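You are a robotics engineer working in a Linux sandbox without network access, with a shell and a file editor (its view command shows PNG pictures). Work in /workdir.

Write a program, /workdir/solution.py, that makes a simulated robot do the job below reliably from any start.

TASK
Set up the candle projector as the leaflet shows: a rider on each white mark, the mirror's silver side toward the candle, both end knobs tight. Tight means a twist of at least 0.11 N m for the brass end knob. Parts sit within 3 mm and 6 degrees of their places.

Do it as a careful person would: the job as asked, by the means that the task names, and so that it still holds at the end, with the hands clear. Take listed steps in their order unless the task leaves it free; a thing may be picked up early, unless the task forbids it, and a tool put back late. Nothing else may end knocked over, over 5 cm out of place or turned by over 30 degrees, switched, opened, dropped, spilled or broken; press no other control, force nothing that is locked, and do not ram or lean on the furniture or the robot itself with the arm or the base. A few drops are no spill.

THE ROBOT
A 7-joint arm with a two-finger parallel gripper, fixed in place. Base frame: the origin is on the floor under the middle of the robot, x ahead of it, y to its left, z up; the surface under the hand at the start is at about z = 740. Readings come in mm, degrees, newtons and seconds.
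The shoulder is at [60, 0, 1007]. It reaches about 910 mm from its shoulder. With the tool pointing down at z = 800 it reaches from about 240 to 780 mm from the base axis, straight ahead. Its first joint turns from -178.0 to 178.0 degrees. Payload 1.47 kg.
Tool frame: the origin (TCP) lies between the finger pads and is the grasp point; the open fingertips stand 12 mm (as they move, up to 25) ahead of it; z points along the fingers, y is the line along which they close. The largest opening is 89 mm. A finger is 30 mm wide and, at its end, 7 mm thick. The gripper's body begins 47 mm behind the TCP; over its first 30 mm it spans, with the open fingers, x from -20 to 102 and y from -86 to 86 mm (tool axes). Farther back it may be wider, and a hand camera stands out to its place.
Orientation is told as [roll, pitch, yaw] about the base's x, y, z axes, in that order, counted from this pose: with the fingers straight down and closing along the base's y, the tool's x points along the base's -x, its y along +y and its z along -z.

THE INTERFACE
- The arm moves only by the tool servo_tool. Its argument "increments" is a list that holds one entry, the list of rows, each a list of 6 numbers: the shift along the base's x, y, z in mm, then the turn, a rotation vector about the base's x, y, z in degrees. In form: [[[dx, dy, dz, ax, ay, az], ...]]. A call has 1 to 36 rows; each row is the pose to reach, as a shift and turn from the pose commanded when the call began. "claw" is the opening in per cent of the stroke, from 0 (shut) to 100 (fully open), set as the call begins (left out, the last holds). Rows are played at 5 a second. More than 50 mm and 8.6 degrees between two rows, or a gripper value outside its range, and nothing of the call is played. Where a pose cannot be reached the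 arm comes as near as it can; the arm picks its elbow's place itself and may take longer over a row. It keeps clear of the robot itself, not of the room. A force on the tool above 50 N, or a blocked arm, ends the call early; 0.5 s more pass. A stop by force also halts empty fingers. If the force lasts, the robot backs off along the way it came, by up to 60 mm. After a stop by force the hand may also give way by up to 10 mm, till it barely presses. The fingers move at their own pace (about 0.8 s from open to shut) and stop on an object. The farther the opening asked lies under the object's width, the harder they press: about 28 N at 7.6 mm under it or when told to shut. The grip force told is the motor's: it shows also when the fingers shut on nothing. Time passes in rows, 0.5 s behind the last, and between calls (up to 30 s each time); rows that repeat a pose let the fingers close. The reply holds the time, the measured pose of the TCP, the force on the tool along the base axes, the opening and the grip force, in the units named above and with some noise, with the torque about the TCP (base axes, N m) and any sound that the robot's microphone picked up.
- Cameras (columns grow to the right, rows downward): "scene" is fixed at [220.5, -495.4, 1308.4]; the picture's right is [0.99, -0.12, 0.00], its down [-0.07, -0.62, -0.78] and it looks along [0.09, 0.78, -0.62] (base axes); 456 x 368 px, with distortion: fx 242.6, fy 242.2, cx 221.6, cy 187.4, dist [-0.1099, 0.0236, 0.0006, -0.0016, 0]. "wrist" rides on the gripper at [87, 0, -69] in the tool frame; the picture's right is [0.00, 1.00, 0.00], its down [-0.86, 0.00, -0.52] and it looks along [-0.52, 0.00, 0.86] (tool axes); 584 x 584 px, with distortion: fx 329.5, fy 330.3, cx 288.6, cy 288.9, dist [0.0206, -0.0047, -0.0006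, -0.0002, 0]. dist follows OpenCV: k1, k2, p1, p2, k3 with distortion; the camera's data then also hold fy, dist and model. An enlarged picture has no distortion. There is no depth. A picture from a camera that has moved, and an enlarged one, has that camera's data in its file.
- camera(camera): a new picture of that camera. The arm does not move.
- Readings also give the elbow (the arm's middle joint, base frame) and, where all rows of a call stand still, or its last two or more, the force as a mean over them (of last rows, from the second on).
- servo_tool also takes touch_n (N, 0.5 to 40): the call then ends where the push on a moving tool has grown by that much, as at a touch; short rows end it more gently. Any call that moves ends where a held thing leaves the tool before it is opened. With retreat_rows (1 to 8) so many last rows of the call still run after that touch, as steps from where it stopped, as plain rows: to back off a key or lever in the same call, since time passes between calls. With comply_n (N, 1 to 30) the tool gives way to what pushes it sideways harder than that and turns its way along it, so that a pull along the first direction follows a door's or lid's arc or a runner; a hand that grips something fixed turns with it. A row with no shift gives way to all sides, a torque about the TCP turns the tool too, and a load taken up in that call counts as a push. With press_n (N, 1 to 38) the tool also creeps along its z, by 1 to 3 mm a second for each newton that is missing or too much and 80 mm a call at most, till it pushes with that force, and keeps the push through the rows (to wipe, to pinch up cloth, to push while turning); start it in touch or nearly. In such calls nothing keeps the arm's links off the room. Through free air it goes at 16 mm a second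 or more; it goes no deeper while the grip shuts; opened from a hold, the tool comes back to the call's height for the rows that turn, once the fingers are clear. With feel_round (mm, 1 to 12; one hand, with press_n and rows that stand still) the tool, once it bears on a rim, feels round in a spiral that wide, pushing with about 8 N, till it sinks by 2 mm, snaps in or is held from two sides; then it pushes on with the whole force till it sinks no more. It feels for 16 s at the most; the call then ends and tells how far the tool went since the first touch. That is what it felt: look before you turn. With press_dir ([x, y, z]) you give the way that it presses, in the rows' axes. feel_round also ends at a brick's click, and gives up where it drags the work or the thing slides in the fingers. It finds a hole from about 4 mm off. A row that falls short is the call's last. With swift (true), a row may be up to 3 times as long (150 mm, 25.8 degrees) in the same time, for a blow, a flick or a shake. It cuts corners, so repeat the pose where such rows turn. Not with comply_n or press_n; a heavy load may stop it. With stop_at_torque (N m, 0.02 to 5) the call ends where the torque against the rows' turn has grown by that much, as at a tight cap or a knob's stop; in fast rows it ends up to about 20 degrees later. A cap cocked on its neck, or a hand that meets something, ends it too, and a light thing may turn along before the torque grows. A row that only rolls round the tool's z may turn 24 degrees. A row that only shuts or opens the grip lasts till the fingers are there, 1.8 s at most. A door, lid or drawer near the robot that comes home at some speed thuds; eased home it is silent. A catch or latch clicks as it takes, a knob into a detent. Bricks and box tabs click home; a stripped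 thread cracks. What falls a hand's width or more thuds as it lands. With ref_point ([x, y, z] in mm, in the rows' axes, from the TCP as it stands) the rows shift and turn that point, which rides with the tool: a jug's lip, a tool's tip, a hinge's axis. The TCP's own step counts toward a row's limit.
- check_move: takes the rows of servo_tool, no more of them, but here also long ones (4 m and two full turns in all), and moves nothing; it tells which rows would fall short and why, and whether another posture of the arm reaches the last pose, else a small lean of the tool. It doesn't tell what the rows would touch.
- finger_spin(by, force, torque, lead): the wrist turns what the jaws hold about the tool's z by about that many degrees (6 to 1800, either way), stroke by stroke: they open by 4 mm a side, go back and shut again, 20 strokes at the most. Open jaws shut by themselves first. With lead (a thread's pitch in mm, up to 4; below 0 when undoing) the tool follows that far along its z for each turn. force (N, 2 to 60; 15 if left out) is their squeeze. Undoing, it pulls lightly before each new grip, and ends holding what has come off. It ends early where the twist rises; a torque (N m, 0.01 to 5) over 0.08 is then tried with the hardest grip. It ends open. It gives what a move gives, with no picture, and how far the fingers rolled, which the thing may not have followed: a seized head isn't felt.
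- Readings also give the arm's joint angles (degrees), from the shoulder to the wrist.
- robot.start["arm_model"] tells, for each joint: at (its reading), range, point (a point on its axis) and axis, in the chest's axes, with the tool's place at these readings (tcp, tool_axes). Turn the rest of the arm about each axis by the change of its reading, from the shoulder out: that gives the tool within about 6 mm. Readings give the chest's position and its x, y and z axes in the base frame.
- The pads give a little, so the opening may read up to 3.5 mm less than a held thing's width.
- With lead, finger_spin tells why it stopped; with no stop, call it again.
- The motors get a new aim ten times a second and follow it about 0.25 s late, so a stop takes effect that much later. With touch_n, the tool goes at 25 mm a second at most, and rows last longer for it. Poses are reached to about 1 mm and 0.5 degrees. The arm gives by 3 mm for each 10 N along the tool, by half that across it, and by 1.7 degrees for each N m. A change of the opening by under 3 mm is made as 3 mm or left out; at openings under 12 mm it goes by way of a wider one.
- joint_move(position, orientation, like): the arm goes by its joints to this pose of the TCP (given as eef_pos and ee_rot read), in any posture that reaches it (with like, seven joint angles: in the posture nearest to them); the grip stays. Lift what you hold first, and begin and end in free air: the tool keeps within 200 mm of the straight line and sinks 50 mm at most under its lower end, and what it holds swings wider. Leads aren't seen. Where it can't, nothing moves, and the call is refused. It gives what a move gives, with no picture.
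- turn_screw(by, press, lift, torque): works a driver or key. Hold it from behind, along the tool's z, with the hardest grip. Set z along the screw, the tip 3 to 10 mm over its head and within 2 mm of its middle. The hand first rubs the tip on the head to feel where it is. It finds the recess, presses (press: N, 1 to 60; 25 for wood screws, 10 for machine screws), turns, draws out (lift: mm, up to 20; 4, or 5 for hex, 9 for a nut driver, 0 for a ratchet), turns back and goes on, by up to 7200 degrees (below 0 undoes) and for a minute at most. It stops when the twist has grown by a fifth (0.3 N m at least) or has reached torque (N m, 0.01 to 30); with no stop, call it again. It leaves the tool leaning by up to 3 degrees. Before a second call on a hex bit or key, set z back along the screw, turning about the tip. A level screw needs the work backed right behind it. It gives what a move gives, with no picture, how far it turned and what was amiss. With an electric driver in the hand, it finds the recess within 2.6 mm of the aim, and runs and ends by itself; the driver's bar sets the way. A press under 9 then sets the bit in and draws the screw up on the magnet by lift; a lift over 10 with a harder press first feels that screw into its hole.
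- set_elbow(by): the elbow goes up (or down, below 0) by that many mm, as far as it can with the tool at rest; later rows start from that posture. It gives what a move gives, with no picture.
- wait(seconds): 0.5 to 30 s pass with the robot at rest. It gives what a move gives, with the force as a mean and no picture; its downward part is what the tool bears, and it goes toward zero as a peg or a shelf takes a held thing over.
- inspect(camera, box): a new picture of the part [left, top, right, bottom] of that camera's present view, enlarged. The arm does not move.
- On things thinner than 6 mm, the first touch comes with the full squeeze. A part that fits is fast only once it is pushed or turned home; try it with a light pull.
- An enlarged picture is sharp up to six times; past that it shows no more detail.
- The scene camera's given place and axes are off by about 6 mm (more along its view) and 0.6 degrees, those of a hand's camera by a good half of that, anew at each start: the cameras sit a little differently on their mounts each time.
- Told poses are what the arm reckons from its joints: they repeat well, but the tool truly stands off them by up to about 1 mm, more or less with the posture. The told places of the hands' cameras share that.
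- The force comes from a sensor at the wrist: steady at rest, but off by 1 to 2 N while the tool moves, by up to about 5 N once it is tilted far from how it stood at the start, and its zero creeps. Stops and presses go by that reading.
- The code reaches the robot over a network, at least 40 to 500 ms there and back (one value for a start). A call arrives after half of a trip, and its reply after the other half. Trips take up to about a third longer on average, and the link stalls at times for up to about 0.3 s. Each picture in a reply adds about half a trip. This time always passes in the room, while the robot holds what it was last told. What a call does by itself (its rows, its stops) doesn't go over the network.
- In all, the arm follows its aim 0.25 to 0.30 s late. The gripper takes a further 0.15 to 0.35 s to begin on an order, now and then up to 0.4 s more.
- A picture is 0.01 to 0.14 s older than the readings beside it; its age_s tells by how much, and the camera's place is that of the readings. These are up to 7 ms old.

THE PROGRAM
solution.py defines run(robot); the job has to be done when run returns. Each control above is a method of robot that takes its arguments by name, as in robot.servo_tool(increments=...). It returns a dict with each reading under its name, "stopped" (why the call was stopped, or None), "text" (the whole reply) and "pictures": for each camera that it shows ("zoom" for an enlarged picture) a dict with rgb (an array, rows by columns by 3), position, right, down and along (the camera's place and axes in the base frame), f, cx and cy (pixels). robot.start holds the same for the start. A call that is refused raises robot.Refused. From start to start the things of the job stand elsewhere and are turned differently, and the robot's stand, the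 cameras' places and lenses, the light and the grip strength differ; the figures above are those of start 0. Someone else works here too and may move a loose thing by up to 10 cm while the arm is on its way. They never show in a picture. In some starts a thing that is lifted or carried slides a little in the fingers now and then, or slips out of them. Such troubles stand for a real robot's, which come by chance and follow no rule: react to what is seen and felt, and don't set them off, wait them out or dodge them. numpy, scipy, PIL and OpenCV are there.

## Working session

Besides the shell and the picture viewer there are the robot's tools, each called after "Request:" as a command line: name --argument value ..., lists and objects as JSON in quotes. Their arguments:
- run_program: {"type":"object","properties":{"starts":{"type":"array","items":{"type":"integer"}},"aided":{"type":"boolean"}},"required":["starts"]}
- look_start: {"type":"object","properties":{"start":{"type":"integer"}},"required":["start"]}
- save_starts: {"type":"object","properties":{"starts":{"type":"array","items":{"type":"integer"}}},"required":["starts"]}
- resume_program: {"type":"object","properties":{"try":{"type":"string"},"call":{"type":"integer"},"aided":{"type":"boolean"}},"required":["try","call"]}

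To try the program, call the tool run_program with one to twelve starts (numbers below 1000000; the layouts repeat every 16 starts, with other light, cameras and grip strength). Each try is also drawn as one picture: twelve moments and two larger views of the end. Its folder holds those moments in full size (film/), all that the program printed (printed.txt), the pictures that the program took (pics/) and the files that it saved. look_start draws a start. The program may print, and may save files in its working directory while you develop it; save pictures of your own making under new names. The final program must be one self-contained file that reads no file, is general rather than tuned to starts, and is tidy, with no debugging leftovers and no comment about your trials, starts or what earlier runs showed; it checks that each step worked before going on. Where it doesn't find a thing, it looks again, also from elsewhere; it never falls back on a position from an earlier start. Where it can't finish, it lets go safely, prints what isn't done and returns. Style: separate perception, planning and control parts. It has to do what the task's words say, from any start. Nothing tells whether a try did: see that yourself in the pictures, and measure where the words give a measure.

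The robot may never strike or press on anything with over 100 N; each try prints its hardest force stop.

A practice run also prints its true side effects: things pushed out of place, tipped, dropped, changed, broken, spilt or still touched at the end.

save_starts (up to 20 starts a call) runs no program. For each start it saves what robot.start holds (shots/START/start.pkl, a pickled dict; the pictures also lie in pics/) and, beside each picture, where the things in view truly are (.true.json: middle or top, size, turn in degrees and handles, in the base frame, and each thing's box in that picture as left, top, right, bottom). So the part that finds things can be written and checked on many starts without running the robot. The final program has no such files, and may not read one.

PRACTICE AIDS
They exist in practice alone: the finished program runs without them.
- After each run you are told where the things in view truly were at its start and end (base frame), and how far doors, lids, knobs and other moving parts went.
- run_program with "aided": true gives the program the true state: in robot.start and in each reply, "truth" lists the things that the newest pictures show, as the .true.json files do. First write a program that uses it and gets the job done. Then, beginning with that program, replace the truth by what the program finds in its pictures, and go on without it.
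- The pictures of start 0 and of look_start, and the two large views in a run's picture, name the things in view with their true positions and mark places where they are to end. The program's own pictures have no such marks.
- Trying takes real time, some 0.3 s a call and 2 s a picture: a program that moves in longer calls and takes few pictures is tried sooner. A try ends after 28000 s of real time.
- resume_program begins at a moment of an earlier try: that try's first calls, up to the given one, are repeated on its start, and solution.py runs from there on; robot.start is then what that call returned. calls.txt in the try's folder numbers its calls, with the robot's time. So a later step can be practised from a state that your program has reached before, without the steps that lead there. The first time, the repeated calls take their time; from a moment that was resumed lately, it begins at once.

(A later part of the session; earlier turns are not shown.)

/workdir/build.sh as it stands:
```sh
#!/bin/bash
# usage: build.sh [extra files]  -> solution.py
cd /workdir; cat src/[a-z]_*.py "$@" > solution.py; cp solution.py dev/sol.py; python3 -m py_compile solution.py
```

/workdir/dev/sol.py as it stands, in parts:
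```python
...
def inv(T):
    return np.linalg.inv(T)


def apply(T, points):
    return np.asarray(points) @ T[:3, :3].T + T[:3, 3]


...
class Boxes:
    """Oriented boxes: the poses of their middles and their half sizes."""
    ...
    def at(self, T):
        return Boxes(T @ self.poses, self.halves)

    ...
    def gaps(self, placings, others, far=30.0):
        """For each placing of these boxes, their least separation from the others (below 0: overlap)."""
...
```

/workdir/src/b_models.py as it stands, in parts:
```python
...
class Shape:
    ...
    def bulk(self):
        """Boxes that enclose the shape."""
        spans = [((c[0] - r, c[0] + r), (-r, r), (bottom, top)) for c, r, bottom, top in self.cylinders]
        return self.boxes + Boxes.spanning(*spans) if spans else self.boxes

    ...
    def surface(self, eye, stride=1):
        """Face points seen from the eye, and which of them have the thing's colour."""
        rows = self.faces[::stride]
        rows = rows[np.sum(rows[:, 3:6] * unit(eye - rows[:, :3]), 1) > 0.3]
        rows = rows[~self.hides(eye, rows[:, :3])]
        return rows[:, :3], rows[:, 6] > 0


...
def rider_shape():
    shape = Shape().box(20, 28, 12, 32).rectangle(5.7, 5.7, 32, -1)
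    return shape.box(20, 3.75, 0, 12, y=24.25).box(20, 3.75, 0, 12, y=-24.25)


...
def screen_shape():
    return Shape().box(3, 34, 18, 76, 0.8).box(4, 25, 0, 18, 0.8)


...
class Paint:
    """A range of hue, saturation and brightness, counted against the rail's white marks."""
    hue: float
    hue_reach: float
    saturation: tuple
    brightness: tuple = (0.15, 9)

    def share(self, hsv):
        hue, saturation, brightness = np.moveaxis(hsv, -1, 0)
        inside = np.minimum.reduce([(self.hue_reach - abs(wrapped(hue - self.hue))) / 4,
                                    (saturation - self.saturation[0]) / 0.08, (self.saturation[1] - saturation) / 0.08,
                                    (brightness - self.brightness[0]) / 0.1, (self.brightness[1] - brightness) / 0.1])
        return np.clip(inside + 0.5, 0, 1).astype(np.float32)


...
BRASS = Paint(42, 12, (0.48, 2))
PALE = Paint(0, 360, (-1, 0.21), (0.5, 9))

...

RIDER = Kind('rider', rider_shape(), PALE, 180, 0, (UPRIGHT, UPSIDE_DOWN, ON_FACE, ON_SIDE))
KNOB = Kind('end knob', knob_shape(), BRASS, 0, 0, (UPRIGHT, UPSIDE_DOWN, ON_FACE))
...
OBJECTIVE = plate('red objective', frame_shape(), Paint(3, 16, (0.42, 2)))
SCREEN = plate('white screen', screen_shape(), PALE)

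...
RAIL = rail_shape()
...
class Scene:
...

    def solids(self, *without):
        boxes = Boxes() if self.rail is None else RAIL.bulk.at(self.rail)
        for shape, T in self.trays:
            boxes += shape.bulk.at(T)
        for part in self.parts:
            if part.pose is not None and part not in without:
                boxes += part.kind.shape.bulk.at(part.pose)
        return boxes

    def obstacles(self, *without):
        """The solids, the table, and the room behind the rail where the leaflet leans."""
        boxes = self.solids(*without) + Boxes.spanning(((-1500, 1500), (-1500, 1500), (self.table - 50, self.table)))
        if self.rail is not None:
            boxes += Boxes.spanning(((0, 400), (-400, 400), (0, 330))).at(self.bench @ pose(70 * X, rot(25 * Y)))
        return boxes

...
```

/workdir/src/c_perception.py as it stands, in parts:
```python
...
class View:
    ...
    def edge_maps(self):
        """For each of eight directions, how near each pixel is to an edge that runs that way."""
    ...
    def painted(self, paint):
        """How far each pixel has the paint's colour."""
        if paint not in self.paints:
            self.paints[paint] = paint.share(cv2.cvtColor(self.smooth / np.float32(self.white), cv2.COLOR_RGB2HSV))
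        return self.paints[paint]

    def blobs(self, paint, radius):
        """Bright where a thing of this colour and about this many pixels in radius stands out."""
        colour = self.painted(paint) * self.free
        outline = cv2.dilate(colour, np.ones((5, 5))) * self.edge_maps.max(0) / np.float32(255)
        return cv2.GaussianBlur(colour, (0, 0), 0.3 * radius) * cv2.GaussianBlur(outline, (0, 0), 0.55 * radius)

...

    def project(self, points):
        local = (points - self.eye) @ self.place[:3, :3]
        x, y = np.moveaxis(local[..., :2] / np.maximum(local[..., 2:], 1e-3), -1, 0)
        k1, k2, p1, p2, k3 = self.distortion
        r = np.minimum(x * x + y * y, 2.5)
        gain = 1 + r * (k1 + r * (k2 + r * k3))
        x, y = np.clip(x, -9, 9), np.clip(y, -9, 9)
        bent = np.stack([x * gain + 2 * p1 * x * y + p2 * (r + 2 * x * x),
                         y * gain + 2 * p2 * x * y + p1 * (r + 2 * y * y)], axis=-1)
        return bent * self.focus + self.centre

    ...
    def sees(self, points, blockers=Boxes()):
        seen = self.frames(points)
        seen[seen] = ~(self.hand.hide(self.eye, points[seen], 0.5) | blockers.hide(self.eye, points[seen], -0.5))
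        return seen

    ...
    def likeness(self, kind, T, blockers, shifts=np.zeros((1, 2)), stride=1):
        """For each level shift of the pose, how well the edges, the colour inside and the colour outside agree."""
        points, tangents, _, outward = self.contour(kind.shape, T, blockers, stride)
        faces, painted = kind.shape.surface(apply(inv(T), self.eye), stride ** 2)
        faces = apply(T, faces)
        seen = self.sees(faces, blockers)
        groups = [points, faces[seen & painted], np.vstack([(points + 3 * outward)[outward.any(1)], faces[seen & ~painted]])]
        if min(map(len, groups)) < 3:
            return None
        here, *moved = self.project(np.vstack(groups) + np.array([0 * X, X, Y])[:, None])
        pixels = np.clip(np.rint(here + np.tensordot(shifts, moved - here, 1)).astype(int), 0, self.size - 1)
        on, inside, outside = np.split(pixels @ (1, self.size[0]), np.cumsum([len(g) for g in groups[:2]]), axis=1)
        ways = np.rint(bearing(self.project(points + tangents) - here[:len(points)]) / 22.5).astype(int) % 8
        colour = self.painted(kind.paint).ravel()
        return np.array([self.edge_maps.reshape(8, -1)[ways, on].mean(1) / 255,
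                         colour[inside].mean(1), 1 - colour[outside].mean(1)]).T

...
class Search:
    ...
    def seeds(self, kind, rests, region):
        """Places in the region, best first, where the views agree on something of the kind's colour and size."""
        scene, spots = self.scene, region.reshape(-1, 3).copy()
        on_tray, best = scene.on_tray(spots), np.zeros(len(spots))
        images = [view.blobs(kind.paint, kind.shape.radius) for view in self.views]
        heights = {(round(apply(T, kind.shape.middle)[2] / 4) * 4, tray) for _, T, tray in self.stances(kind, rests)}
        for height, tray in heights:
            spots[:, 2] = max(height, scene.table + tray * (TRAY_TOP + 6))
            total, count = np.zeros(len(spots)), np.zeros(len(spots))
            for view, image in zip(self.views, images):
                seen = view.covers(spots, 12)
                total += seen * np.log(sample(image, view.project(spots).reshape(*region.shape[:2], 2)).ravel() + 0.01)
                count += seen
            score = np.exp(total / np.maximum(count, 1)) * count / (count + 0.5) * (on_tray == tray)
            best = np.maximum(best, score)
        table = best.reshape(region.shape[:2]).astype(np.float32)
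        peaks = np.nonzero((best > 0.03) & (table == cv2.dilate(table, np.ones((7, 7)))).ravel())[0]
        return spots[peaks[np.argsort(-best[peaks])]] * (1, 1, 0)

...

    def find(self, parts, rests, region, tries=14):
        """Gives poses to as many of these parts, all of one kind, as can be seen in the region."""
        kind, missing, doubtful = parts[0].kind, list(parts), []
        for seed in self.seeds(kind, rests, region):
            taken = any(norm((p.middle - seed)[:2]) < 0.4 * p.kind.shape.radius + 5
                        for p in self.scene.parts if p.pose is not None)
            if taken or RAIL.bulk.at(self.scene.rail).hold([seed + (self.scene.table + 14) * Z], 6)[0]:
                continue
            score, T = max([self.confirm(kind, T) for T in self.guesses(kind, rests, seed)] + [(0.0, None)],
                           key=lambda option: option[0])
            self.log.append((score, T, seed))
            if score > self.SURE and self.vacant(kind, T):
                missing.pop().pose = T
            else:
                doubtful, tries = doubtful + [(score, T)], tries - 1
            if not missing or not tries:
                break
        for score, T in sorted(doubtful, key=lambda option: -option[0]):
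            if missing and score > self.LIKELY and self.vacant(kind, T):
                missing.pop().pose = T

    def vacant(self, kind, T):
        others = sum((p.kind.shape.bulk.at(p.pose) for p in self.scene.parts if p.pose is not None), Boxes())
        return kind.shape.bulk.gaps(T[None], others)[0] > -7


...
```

View /workdir/tmp/m.png

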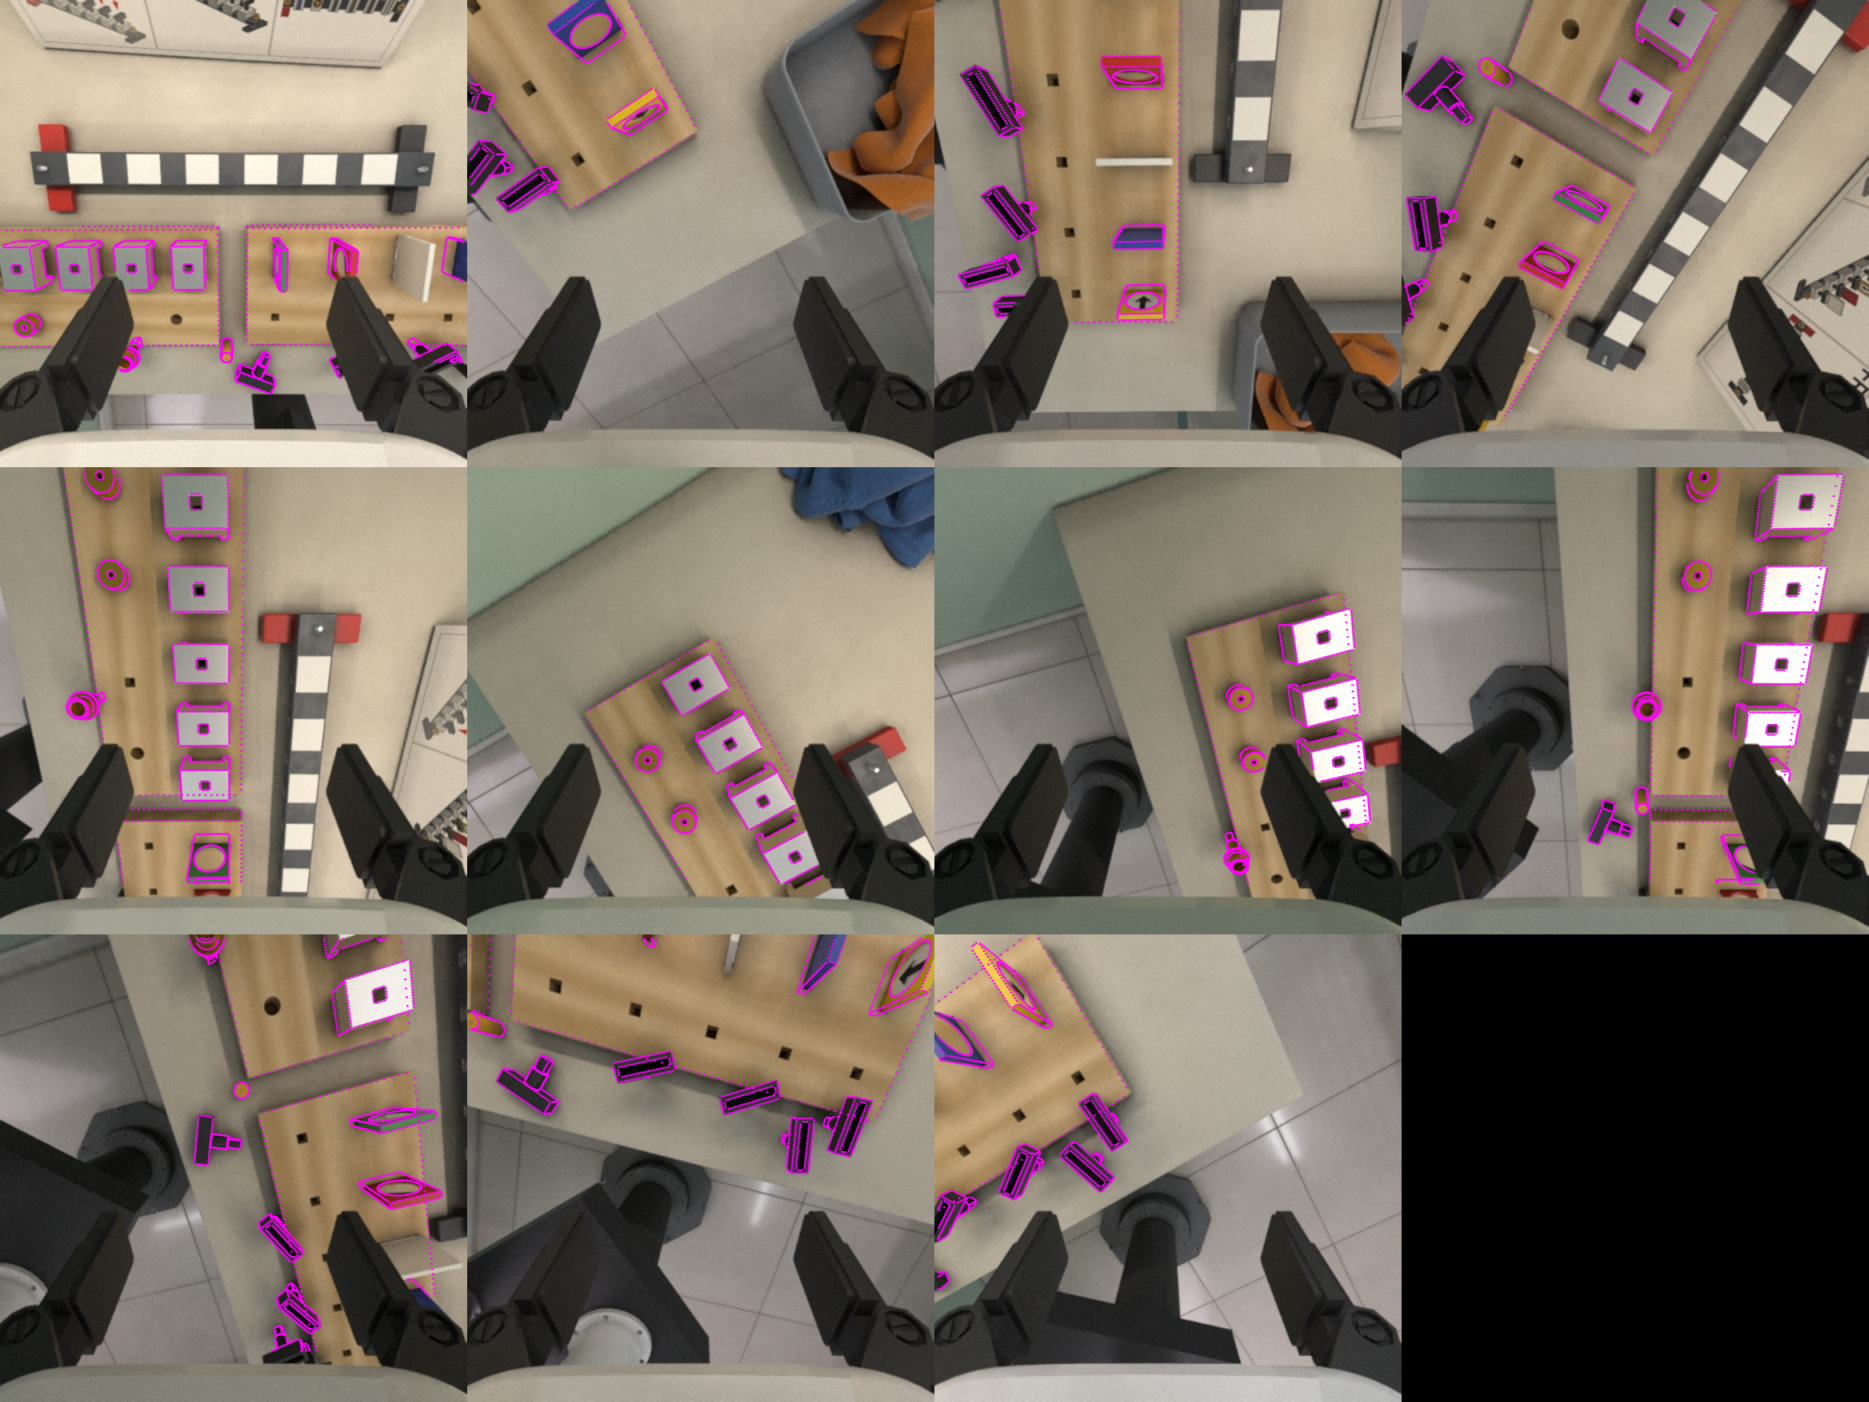

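```bash
cd /workdir; python3 - <<'E'
p='src/c_perception.py'; s=open(p).read()
i=s.index('    def blobs('); j=s.index('    def project(')
s=s[:i]+'''    def blobs(self, paint, radius, known):
        """Bright where an unknown thing of this colour and about this many pixels in radius stands out."""
        unknown = self.clear_of(known) * self.free
        colour = self.painted(paint) * unknown
        outline = cv2.dilate(colour, np.ones((5, 5))) * unknown * self.edge_maps.max(0) / np.float32(255)
        core, edges, around = [cv2.GaussianBlur(image, (0, 0), width * radius)
                               for image, width in ((colour, 0.3), (outline, 0.55), (colour, 1.0))]
        return core * edges * (1 - 0.8 * around)

    def clear_of(self, boxes):
        mask = np.ones(self.rgb.shape[:2], np.uint8)
        for corners in boxes.corners().reshape(-1, 8, 3):
            if ((corners - self.eye) @ self.place[:3, 2]).min() > 5:
                cv2.fillConvexPoly(mask, cv2.convexHull(np.rint(self.project(corners)).astype(np.int32)), 0)
        return cv2.erode(mask, np.ones((7, 7)))

    @cached_property
    def free(self):
        return self.clear_of(self.hand)

'''+s[j:]
s=s.replace("images = [view.blobs(kind.paint, kind.shape.radius) for view in self.views]","known = scene.part_boxes() + RAIL.bulk.at(scene.rail)\n        images = [view.blobs(kind.paint, kind.shape.radius, known) for view in self.views]")
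s=s.replace('''        others = sum((p.kind.shape.bulk.at(p.pose) for p in self.scene.parts if p.pose is not None), Boxes())
        return kind.shape.bulk.gaps(T[None], others)[0] > -7''','''        return kind.shape.bulk.gaps(T[None], self.scene.part_boxes())[0] > -7''')
s=s.replace('''        faces, painted = kind.shape.surface(apply(inv(T), self.eye), stride ** 2)
        faces = apply(T, faces)
        seen = self.sees(faces, blockers)
''','''        faces, normals, painted = kind.shape.surface(apply(inv(T), self.eye), stride ** 2)
        faces = apply(T, faces)
        seen = self.sees(faces, blockers) & (normals @ T[2, :3] > (0.6 if kind.paint.mirrors else -1))
''')
s=s.replace("tries=14","tries=25").replace("best > 0.03","best > 0.015")
open(p,'w').write(s)
p='src/b_models.py'; s=open(p).read()
s=s.replace("return rows[:, :3], rows[:, 6] > 0","return rows[:, :3], rows[:, 3:6], rows[:, 6] > 0").replace("Face points seen from the eye, and which","Face points seen from the eye, their normals, and which")
s=s.replace('''counted against the rail's white marks."""''','''counted against the rail's white marks.
    A finish that mirrors its surroundings shows its own colour only where it faces up."""''').replace("    brightness: tuple = (0.15, 9)\n","    brightness: tuple = (0.15, 9)\n    mirrors: bool = False\n")
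s=s.replace("PALE = Paint(0, 360, (-1, 0.21), (0.5, 9))","WHITE = Paint(0, 360, (-1, 0.22), (0.45, 9))\nALUMINIUM = Paint(0, 360, (-1, 0.2), (0.45, 9), mirrors=True)").replace("rider_shape(), PALE","rider_shape(), ALUMINIUM").replace("screen_shape(), PALE","screen_shape(), WHITE")
i=s.index('    def solids('); j=s.index('    def obstacles(')
s=s[:i]+'''    def part_boxes(self, *without):
        return sum((p.kind.shape.bulk.at(p.pose) for p in self.parts if p.pose is not None and p not in without), Boxes())

    def solids(self, *without):
        fixtures = self.trays + ([] if self.rail is None else [(RAIL, self.rail)])
        return sum((shape.bulk.at(T) for shape, T in fixtures), self.part_boxes(*without))

'''+s[j:]
open(p,'w').write(s)
E
./build.sh; export OMP_NUM_THREADS=1 OPENBLAS_NUM_THREADS=1; cd dev; python3 t4.py 16 1 2 3 4 21 6 7 > /tmp/a.txt & python3 t4.py 8 9 10 11 12 13 14 15 > /tmp/b.txt; wait; cat /tmp/a.txt /tmp/b.txt | sed 's/0\.00/_/g; s/ 0\./ ./g' | cut -c1-170
```

```text
16 [(200, array([ 440.96, -126.97,   90.  ])), (210, array([439.75, 323.5 ,  90.01]))] 2.1
   slotted holder    4.9s .88 .92 .84 .79 .26 .92 | 1 1 ? 1 1 
   mirror            1.4s .25 .88 | 1 -90
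   green condenser   1.4s .82 | 1 
   red objective     1.6s .91 | ? 
   arrow slide       1.5s .90 | 1 
   rider             3.1s _ .21 .29 .81 _ .78 _ .80 .75 _ .21 .72 _ _ _ .72 | 1 1 1 1 1 1 
   candle holder     .9s .81 | 1 70
   end knob          .4s .89 .87 | ? ? 
   candle            .9s .76 | 3 
   white screen      1.5s .24 .78 | ? 
1 [(210, array([450.26, 478.17,  89.25])), (200, array([440.68,  23.27,  89.92]))] 2.5
   slotted holder    5.4s .87 .88 .80 .83 .86 | 1 1 ? 1 1 
   mirror            2.0s .32 .86 | 1 -91
   green condenser   1.1s .85 | 1 
   red objective     1.3s .86 | ? 
   arrow slide       1.1s .89 | 1 
   rider             2.6s .32 .32 .22 .33 .81 .80 .32 _ _ .82 _ .22 .23 .75 .75 .81 | 1 1 1 1 1 1 
   candle holder     .9s .76 | 1 80
   end knob          .4s .89 .90 | ? ? 
   candle            .8s .76 | 3 
   white screen      2.9s .20 .33 .39 .20 _ _ .41 _ .84 | ? 
2 [(200, array([471.53, 292.31, 135.01])), (210, array([171.25, 606.5 , 135.14]))] 2.9
   slotted holder    4.7s .76 .74 .79 .77 .77 | 1 0 1 ? 1 
   mirror            2.7s .80 | 1 -45
   green condenser   1.2s .78 | 0 
   red objective     1.1s .74 | ? 
   arrow slide       1.1s .75 | 1 
   rider             1.7s _ .72 .72 .62 _ .77 .70 .66 | 1 0 0 1 0 0 
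   candle holder     .9s .71 | 1 70
   end knob          .5s .63 _ .63 | ? ? 
   candle            .8s .65 | 3 
   white screen      1.5s _ _ .80 | ? 
3 [(210, array([ 87.05, 616.23, 135.54])), (200, array([400.8 , 292.02, 135.  ]))] 3.2
   slotted holder    5.1s .86 .90 .83 .83 .90 | 1 1 1 ? 0 
   mirror            1.5s .39 .90 | 0 -46
   green condenser   2.5s .84 | 0 
   red objective     1.2s .86 | ? 
   arrow slide       1.1s .84 | 1 
   rider             2.1s .30 .80 .26 .78 _ .80 .81 .27 .72 .74 | 1 0 1 0 0 1 
   candle holder     .9s .80 | 0 70
   end knob          .4s .83 .83 | ? ? 
   candle            .7s .77 | 3 
   white screen      4.7s .21 .18 .31 .23 _ _ _ _ _ .45 .30 _ _ .31 _ .89 | ? 
4 [(200, array([ 440.2 , -177.4 ,   89.96])), (210, array([439.58, 272.64,  89.91]))] 3.8
   slotted holder    5.9s .84 .86 .74 .74 .90 | 1 0 0 0 ? 
   mirror            2.0s .43 _ .88 | 0 -90
   green condenser   1.5s .91 | 1 
   red objective     1.5s .83 | ? 
   arrow slide       1.5s .81 | 1 
   rider             3.4s _ _ .75 .80 .76 .23 .73 .77 .73 | 1 1 1 1 1 1 
   candle holder     1.0s .81 | 0 70
   end knob          .4s .87 .88 | ? ? 
   candle            .7s .75 | 3 
   white screen      1.9s .26 .88 | ? 
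21 [(200, array([440.11, -77.35,  90.  ])), (210, array([416.5 , 359.92,  85.35]))] 3.6
   slotted holder    6.2s .84 .76 .76 .90 _ .75 | ? 1 1 1 1 
   mirror            1.9s .25 .86 | 1 -90
   green condenser   1.6s .84 | 0 
   red objective     1.2s .80 | ? 
   arrow slide       1.2s .81 | 0 
   rider             2.0s .73 _ _ .79 .73 .76 .68 .70 | 0 0 1 0 1 0 
   candle holder     1.6s .75 | 0 60
   end knob          1.0s _ .75 .75 | ? ? 
   candle            1.1s .74 | 3 
   white screen      1.3s .77 | ? 
6 [(200, array([401.04, 291.55, 135.03])), (210, array([ 81.93, 602.82, 136.55]))] 2.9
   slotted holder    4.9s .82 .74 .79 .79 .73 | 1 1 1 ? 1 
   mirror            1.2s .84 | 0 -45
   green condenser   1.2s .82 | 1 
   red objective     1.3s .80 | ? 
   arrow slide       1.1s .78 | 1 
   rider             4.9s .77 .35 .67 .76 .78 .73 _ _ _ _ _ _ _ _ _ _ _ _ _ _ _ _ _ _ _ _ _ _ _ _ | NONE 1 1 1 1 1 
   candle holder     2.0s .73 | 0 60
   end knob          .5s _ .73 .69 | ? ? 
   candle            .9s .73 | 3L 
   white screen      5.9s _ .58 _ _ _ _ _ _ _ _ _ _ _ _ _ _ _ .27 _ _ .26 _ _ .28 _ | ? 
7 [(200, array([439.34, -78.16,  89.84])), (210, array([439.7 , 371.74,  89.82]))] 4.2
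   slotted holder    5.9s .73 .82 .73 .88 .73 | 2 1 1 ? 1 
   mirror            1.3s .83 | 2 -90
   green condenser   1.3s .81 | 1 
   red objective     1.3s .85 | ? 
   arrow slide       1.2s .82 | 2 
   rider             3.5s .25 .25 .76 .74 .74 .81 .79 .71 | 1 2 2 2 2 2 
   candle holder     .9s .77 | 1 50
   end knob          .5s .80 .79 | ? ? 
   candle            1.0s .70 | 3 
   white screen      2.7s .22 _ _ _ _ .25 .81 | ? 
8 [(200, array([440.26, -77.48,  77.97])), (210, array([439.44, 372.42,  89.98]))] 2.5
   slotted holder   12.6s .83 .75 .66 .76 .58 _ _ _ _ .24 _ _ _ _ _ _ _ _ _ _ _ _ _ _ _ .21 _ .30 _ | 0L 1 1L ? 0 
   mirror            1.4s _ .81 | 1 -102
   green condenser   1.2s .81 | 1 
   red objective     1.2s .83 | ? 
   arrow slide       1.2s .78 | 0 
   rider             3.1s .21 .74 .75 .72 .76 .68 _ .72 | 1 1 1 1 1 1 
   candle holder     1.0s .75 | 1 60
   end knob          .4s .75 .69 | ? ? 
   candle            .7s .72 | 3 
   white screen      1.3s .77 | ? 
9 [(210, array([438.98, 472.66,  90.01])), (200, array([440.09,  22.98,  90.02]))] 2.8
   slotted holder    4.8s .87 .89 .86 .75 .82 | 1 1 ? 1 0 
   mirror            1.4s .34 .89 | 0 -90
   green condenser   1.1s .84 | 0 
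   red objective     1.1s .87 | ? 
   arrow slide       1.1s .87 | 0 
   rider             2.6s .30 _ _ _ _ .78 .76 _ _ .78 .81 _ .25 _ _ .76 .82 | 0 0 0 1 0 0 
   candle holder     1.9s .80 | 0 10
   end knob          .6s .87 .87 | ? ? 
   candle            1.0s .73 | 3 
   white screen      3.3s _ .35 .21 _ _ _ .34 .26 .27 .86 | ? 
10 [(200, array([436.3 , 327.75, 135.  ])), (210, array([129.67, 643.57, 135.37]))] 3.3
   slotted holder    5.3s .88 .87 .74 .80 .86 | 1 ? 1 1 0 
   mirror            1.3s _ .88 | 0 -45
   green condenser   1.3s .84 | 1 
   red objective     1.5s .86 | ? 
   arrow slide       1.9s .83 | 0 
   rider             2.2s _ .21 .77 .83 _ .81 .80 .82 _ _ .74 | 1 1 0 0 1 1 
   candle holder     .9s .76 | 0 58
   end knob          .5s _ .88 .88 | ? ? 
   candle            .8s .81 | 3 
   white screen      1.9s .30 _ .29 .86 | ? 
11 [(200, array([ 439.85, -127.65,   89.91])), (210, array([447.48, 316.46,  91.  ]))] 2.9
   slotted holder   14.3s .83 .55 .79 .73 .85 .26 .26 _ _ _ .25 _ _ _ _ _ _ _ _ _ _ _ _ _ _ _ _ _ _ | 1L 1 2 ? 1 
   mirror            1.6s _ .85 | 1 -91
   green condenser   1.5s .78 | 1 
   red objective     1.4s .82 | ? 
   arrow slide       1.1s .82 | 1 
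   rider             2.1s .74 .69 .72 .77 .74 _ .68 | 1 1 1 1 1 1 
   candle holder     1.1s .75 | 1 50
   end knob          .6s .72 .76 | ? ? 
   candle            1.0s .66 | 2 
   white screen      2.5s _ _ _ _ .78 | ? 
12 [(200, array([489.36, -27.15,  90.08])), (210, array([488.29, 422.45,  89.98]))] 3.4
   slotted holder    7.4s .81 .86 .77 .69 .90 | 1 1L ? 1 1 
   mirror            1.9s .27 .86 | 0 -90
   green condenser   1.3s .82 | 1 
   red objective     1.4s .83 | ? 
   arrow slide       1.2s .83 | 0 
   rider             2.0s .24 .74 .76 _ .77 .80 .71 .73 | 1 1 1 1 1 1 
   candle holder     .9s .76 | 1 60
   end knob          .5s .81 .79 | ? ? 
   candle            .9s .75 | 3 
   white screen      4.6s _ _ _ _ .25 _ _ _ _ _ _ .26 _ .89 | ? 
13 [(200, array([ 436.54, -127.45,   93.01])), (210, array([445.98, 306.56,  90.83]))] 3.3
   slotted holder    6.3s .86 .86 .81 .90 .81 | ? 1 1 0 1 
   mirror            1.5s .23 .87 | 1 -87
   green condenser   1.2s .86 | 1 
   red objective     1.2s .86 | ? 
   arrow slide       1.1s .79 | 1 
   rider             2.3s .25 .27 .81 .76 _ .76 .82 .73 .19 .23 .71 | 2 1 1 1 1 1 
   candle holder     .9s .83 | 1 70
   end knob          .5s .86 .84 | ? ? 
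   candle            .8s .75 | 3 
   white screen      1.9s .22 .34 .24 .20 .83 | ? 
14 [(200, array([435.18, 327.38, 135.08])), (210, array([115.96, 643.56, 135.15]))] 3.9
   slotted holder    7.3s .73 .74 .69 .72 .60 | 1L 2 2 2 ? 
   mirror            3.3s .88 | 2 -44
   green condenser   1.6s .78 | 2 
   red objective     1.6s .77 | ? 
   arrow slide       1.4s .76 | 2 
   rider             1.7s .72 .76 .67 .74 .78 .67 | 2 2 2 3 2 2 
   candle holder     2.3s _ .57 _ _ _ _ _ _ | 2 70
   end knob          .4s .70 .72 | ? ? 
   candle            .8s .63 | 2 
   white screen      1.4s .78 | ? 
15 [(200, array([490.03, -77.1 ,  89.96])), (210, array([447.84, 379.57,  92.49]))] 3.2
   slotted holder    5.6s .84 .85 .77 .85 .78 | ? 1 1 1 1 
   mirror            1.3s .84 | 1 -91
   green condenser   1.2s .84 | 1 
   red objective     1.4s .86 | ? 
   arrow slide       1.5s .83 | 1 
   rider             2.4s .24 .75 .73 .79 .81 .80 .72 | 1 1 1 0 0 1 
   candle holder     1.2s .78 | 1 40
   end knob          .6s .83 _ .83 | ? ? 
   candle            1.1s .75 | 3 
   white screen      7.8s .39 .27 .29 _ _ .26 .23 .23 .25 _ _ .15 _ _ .29 _ _ .20 .31 _ _ .36 .27 _ .89 | ? 
```

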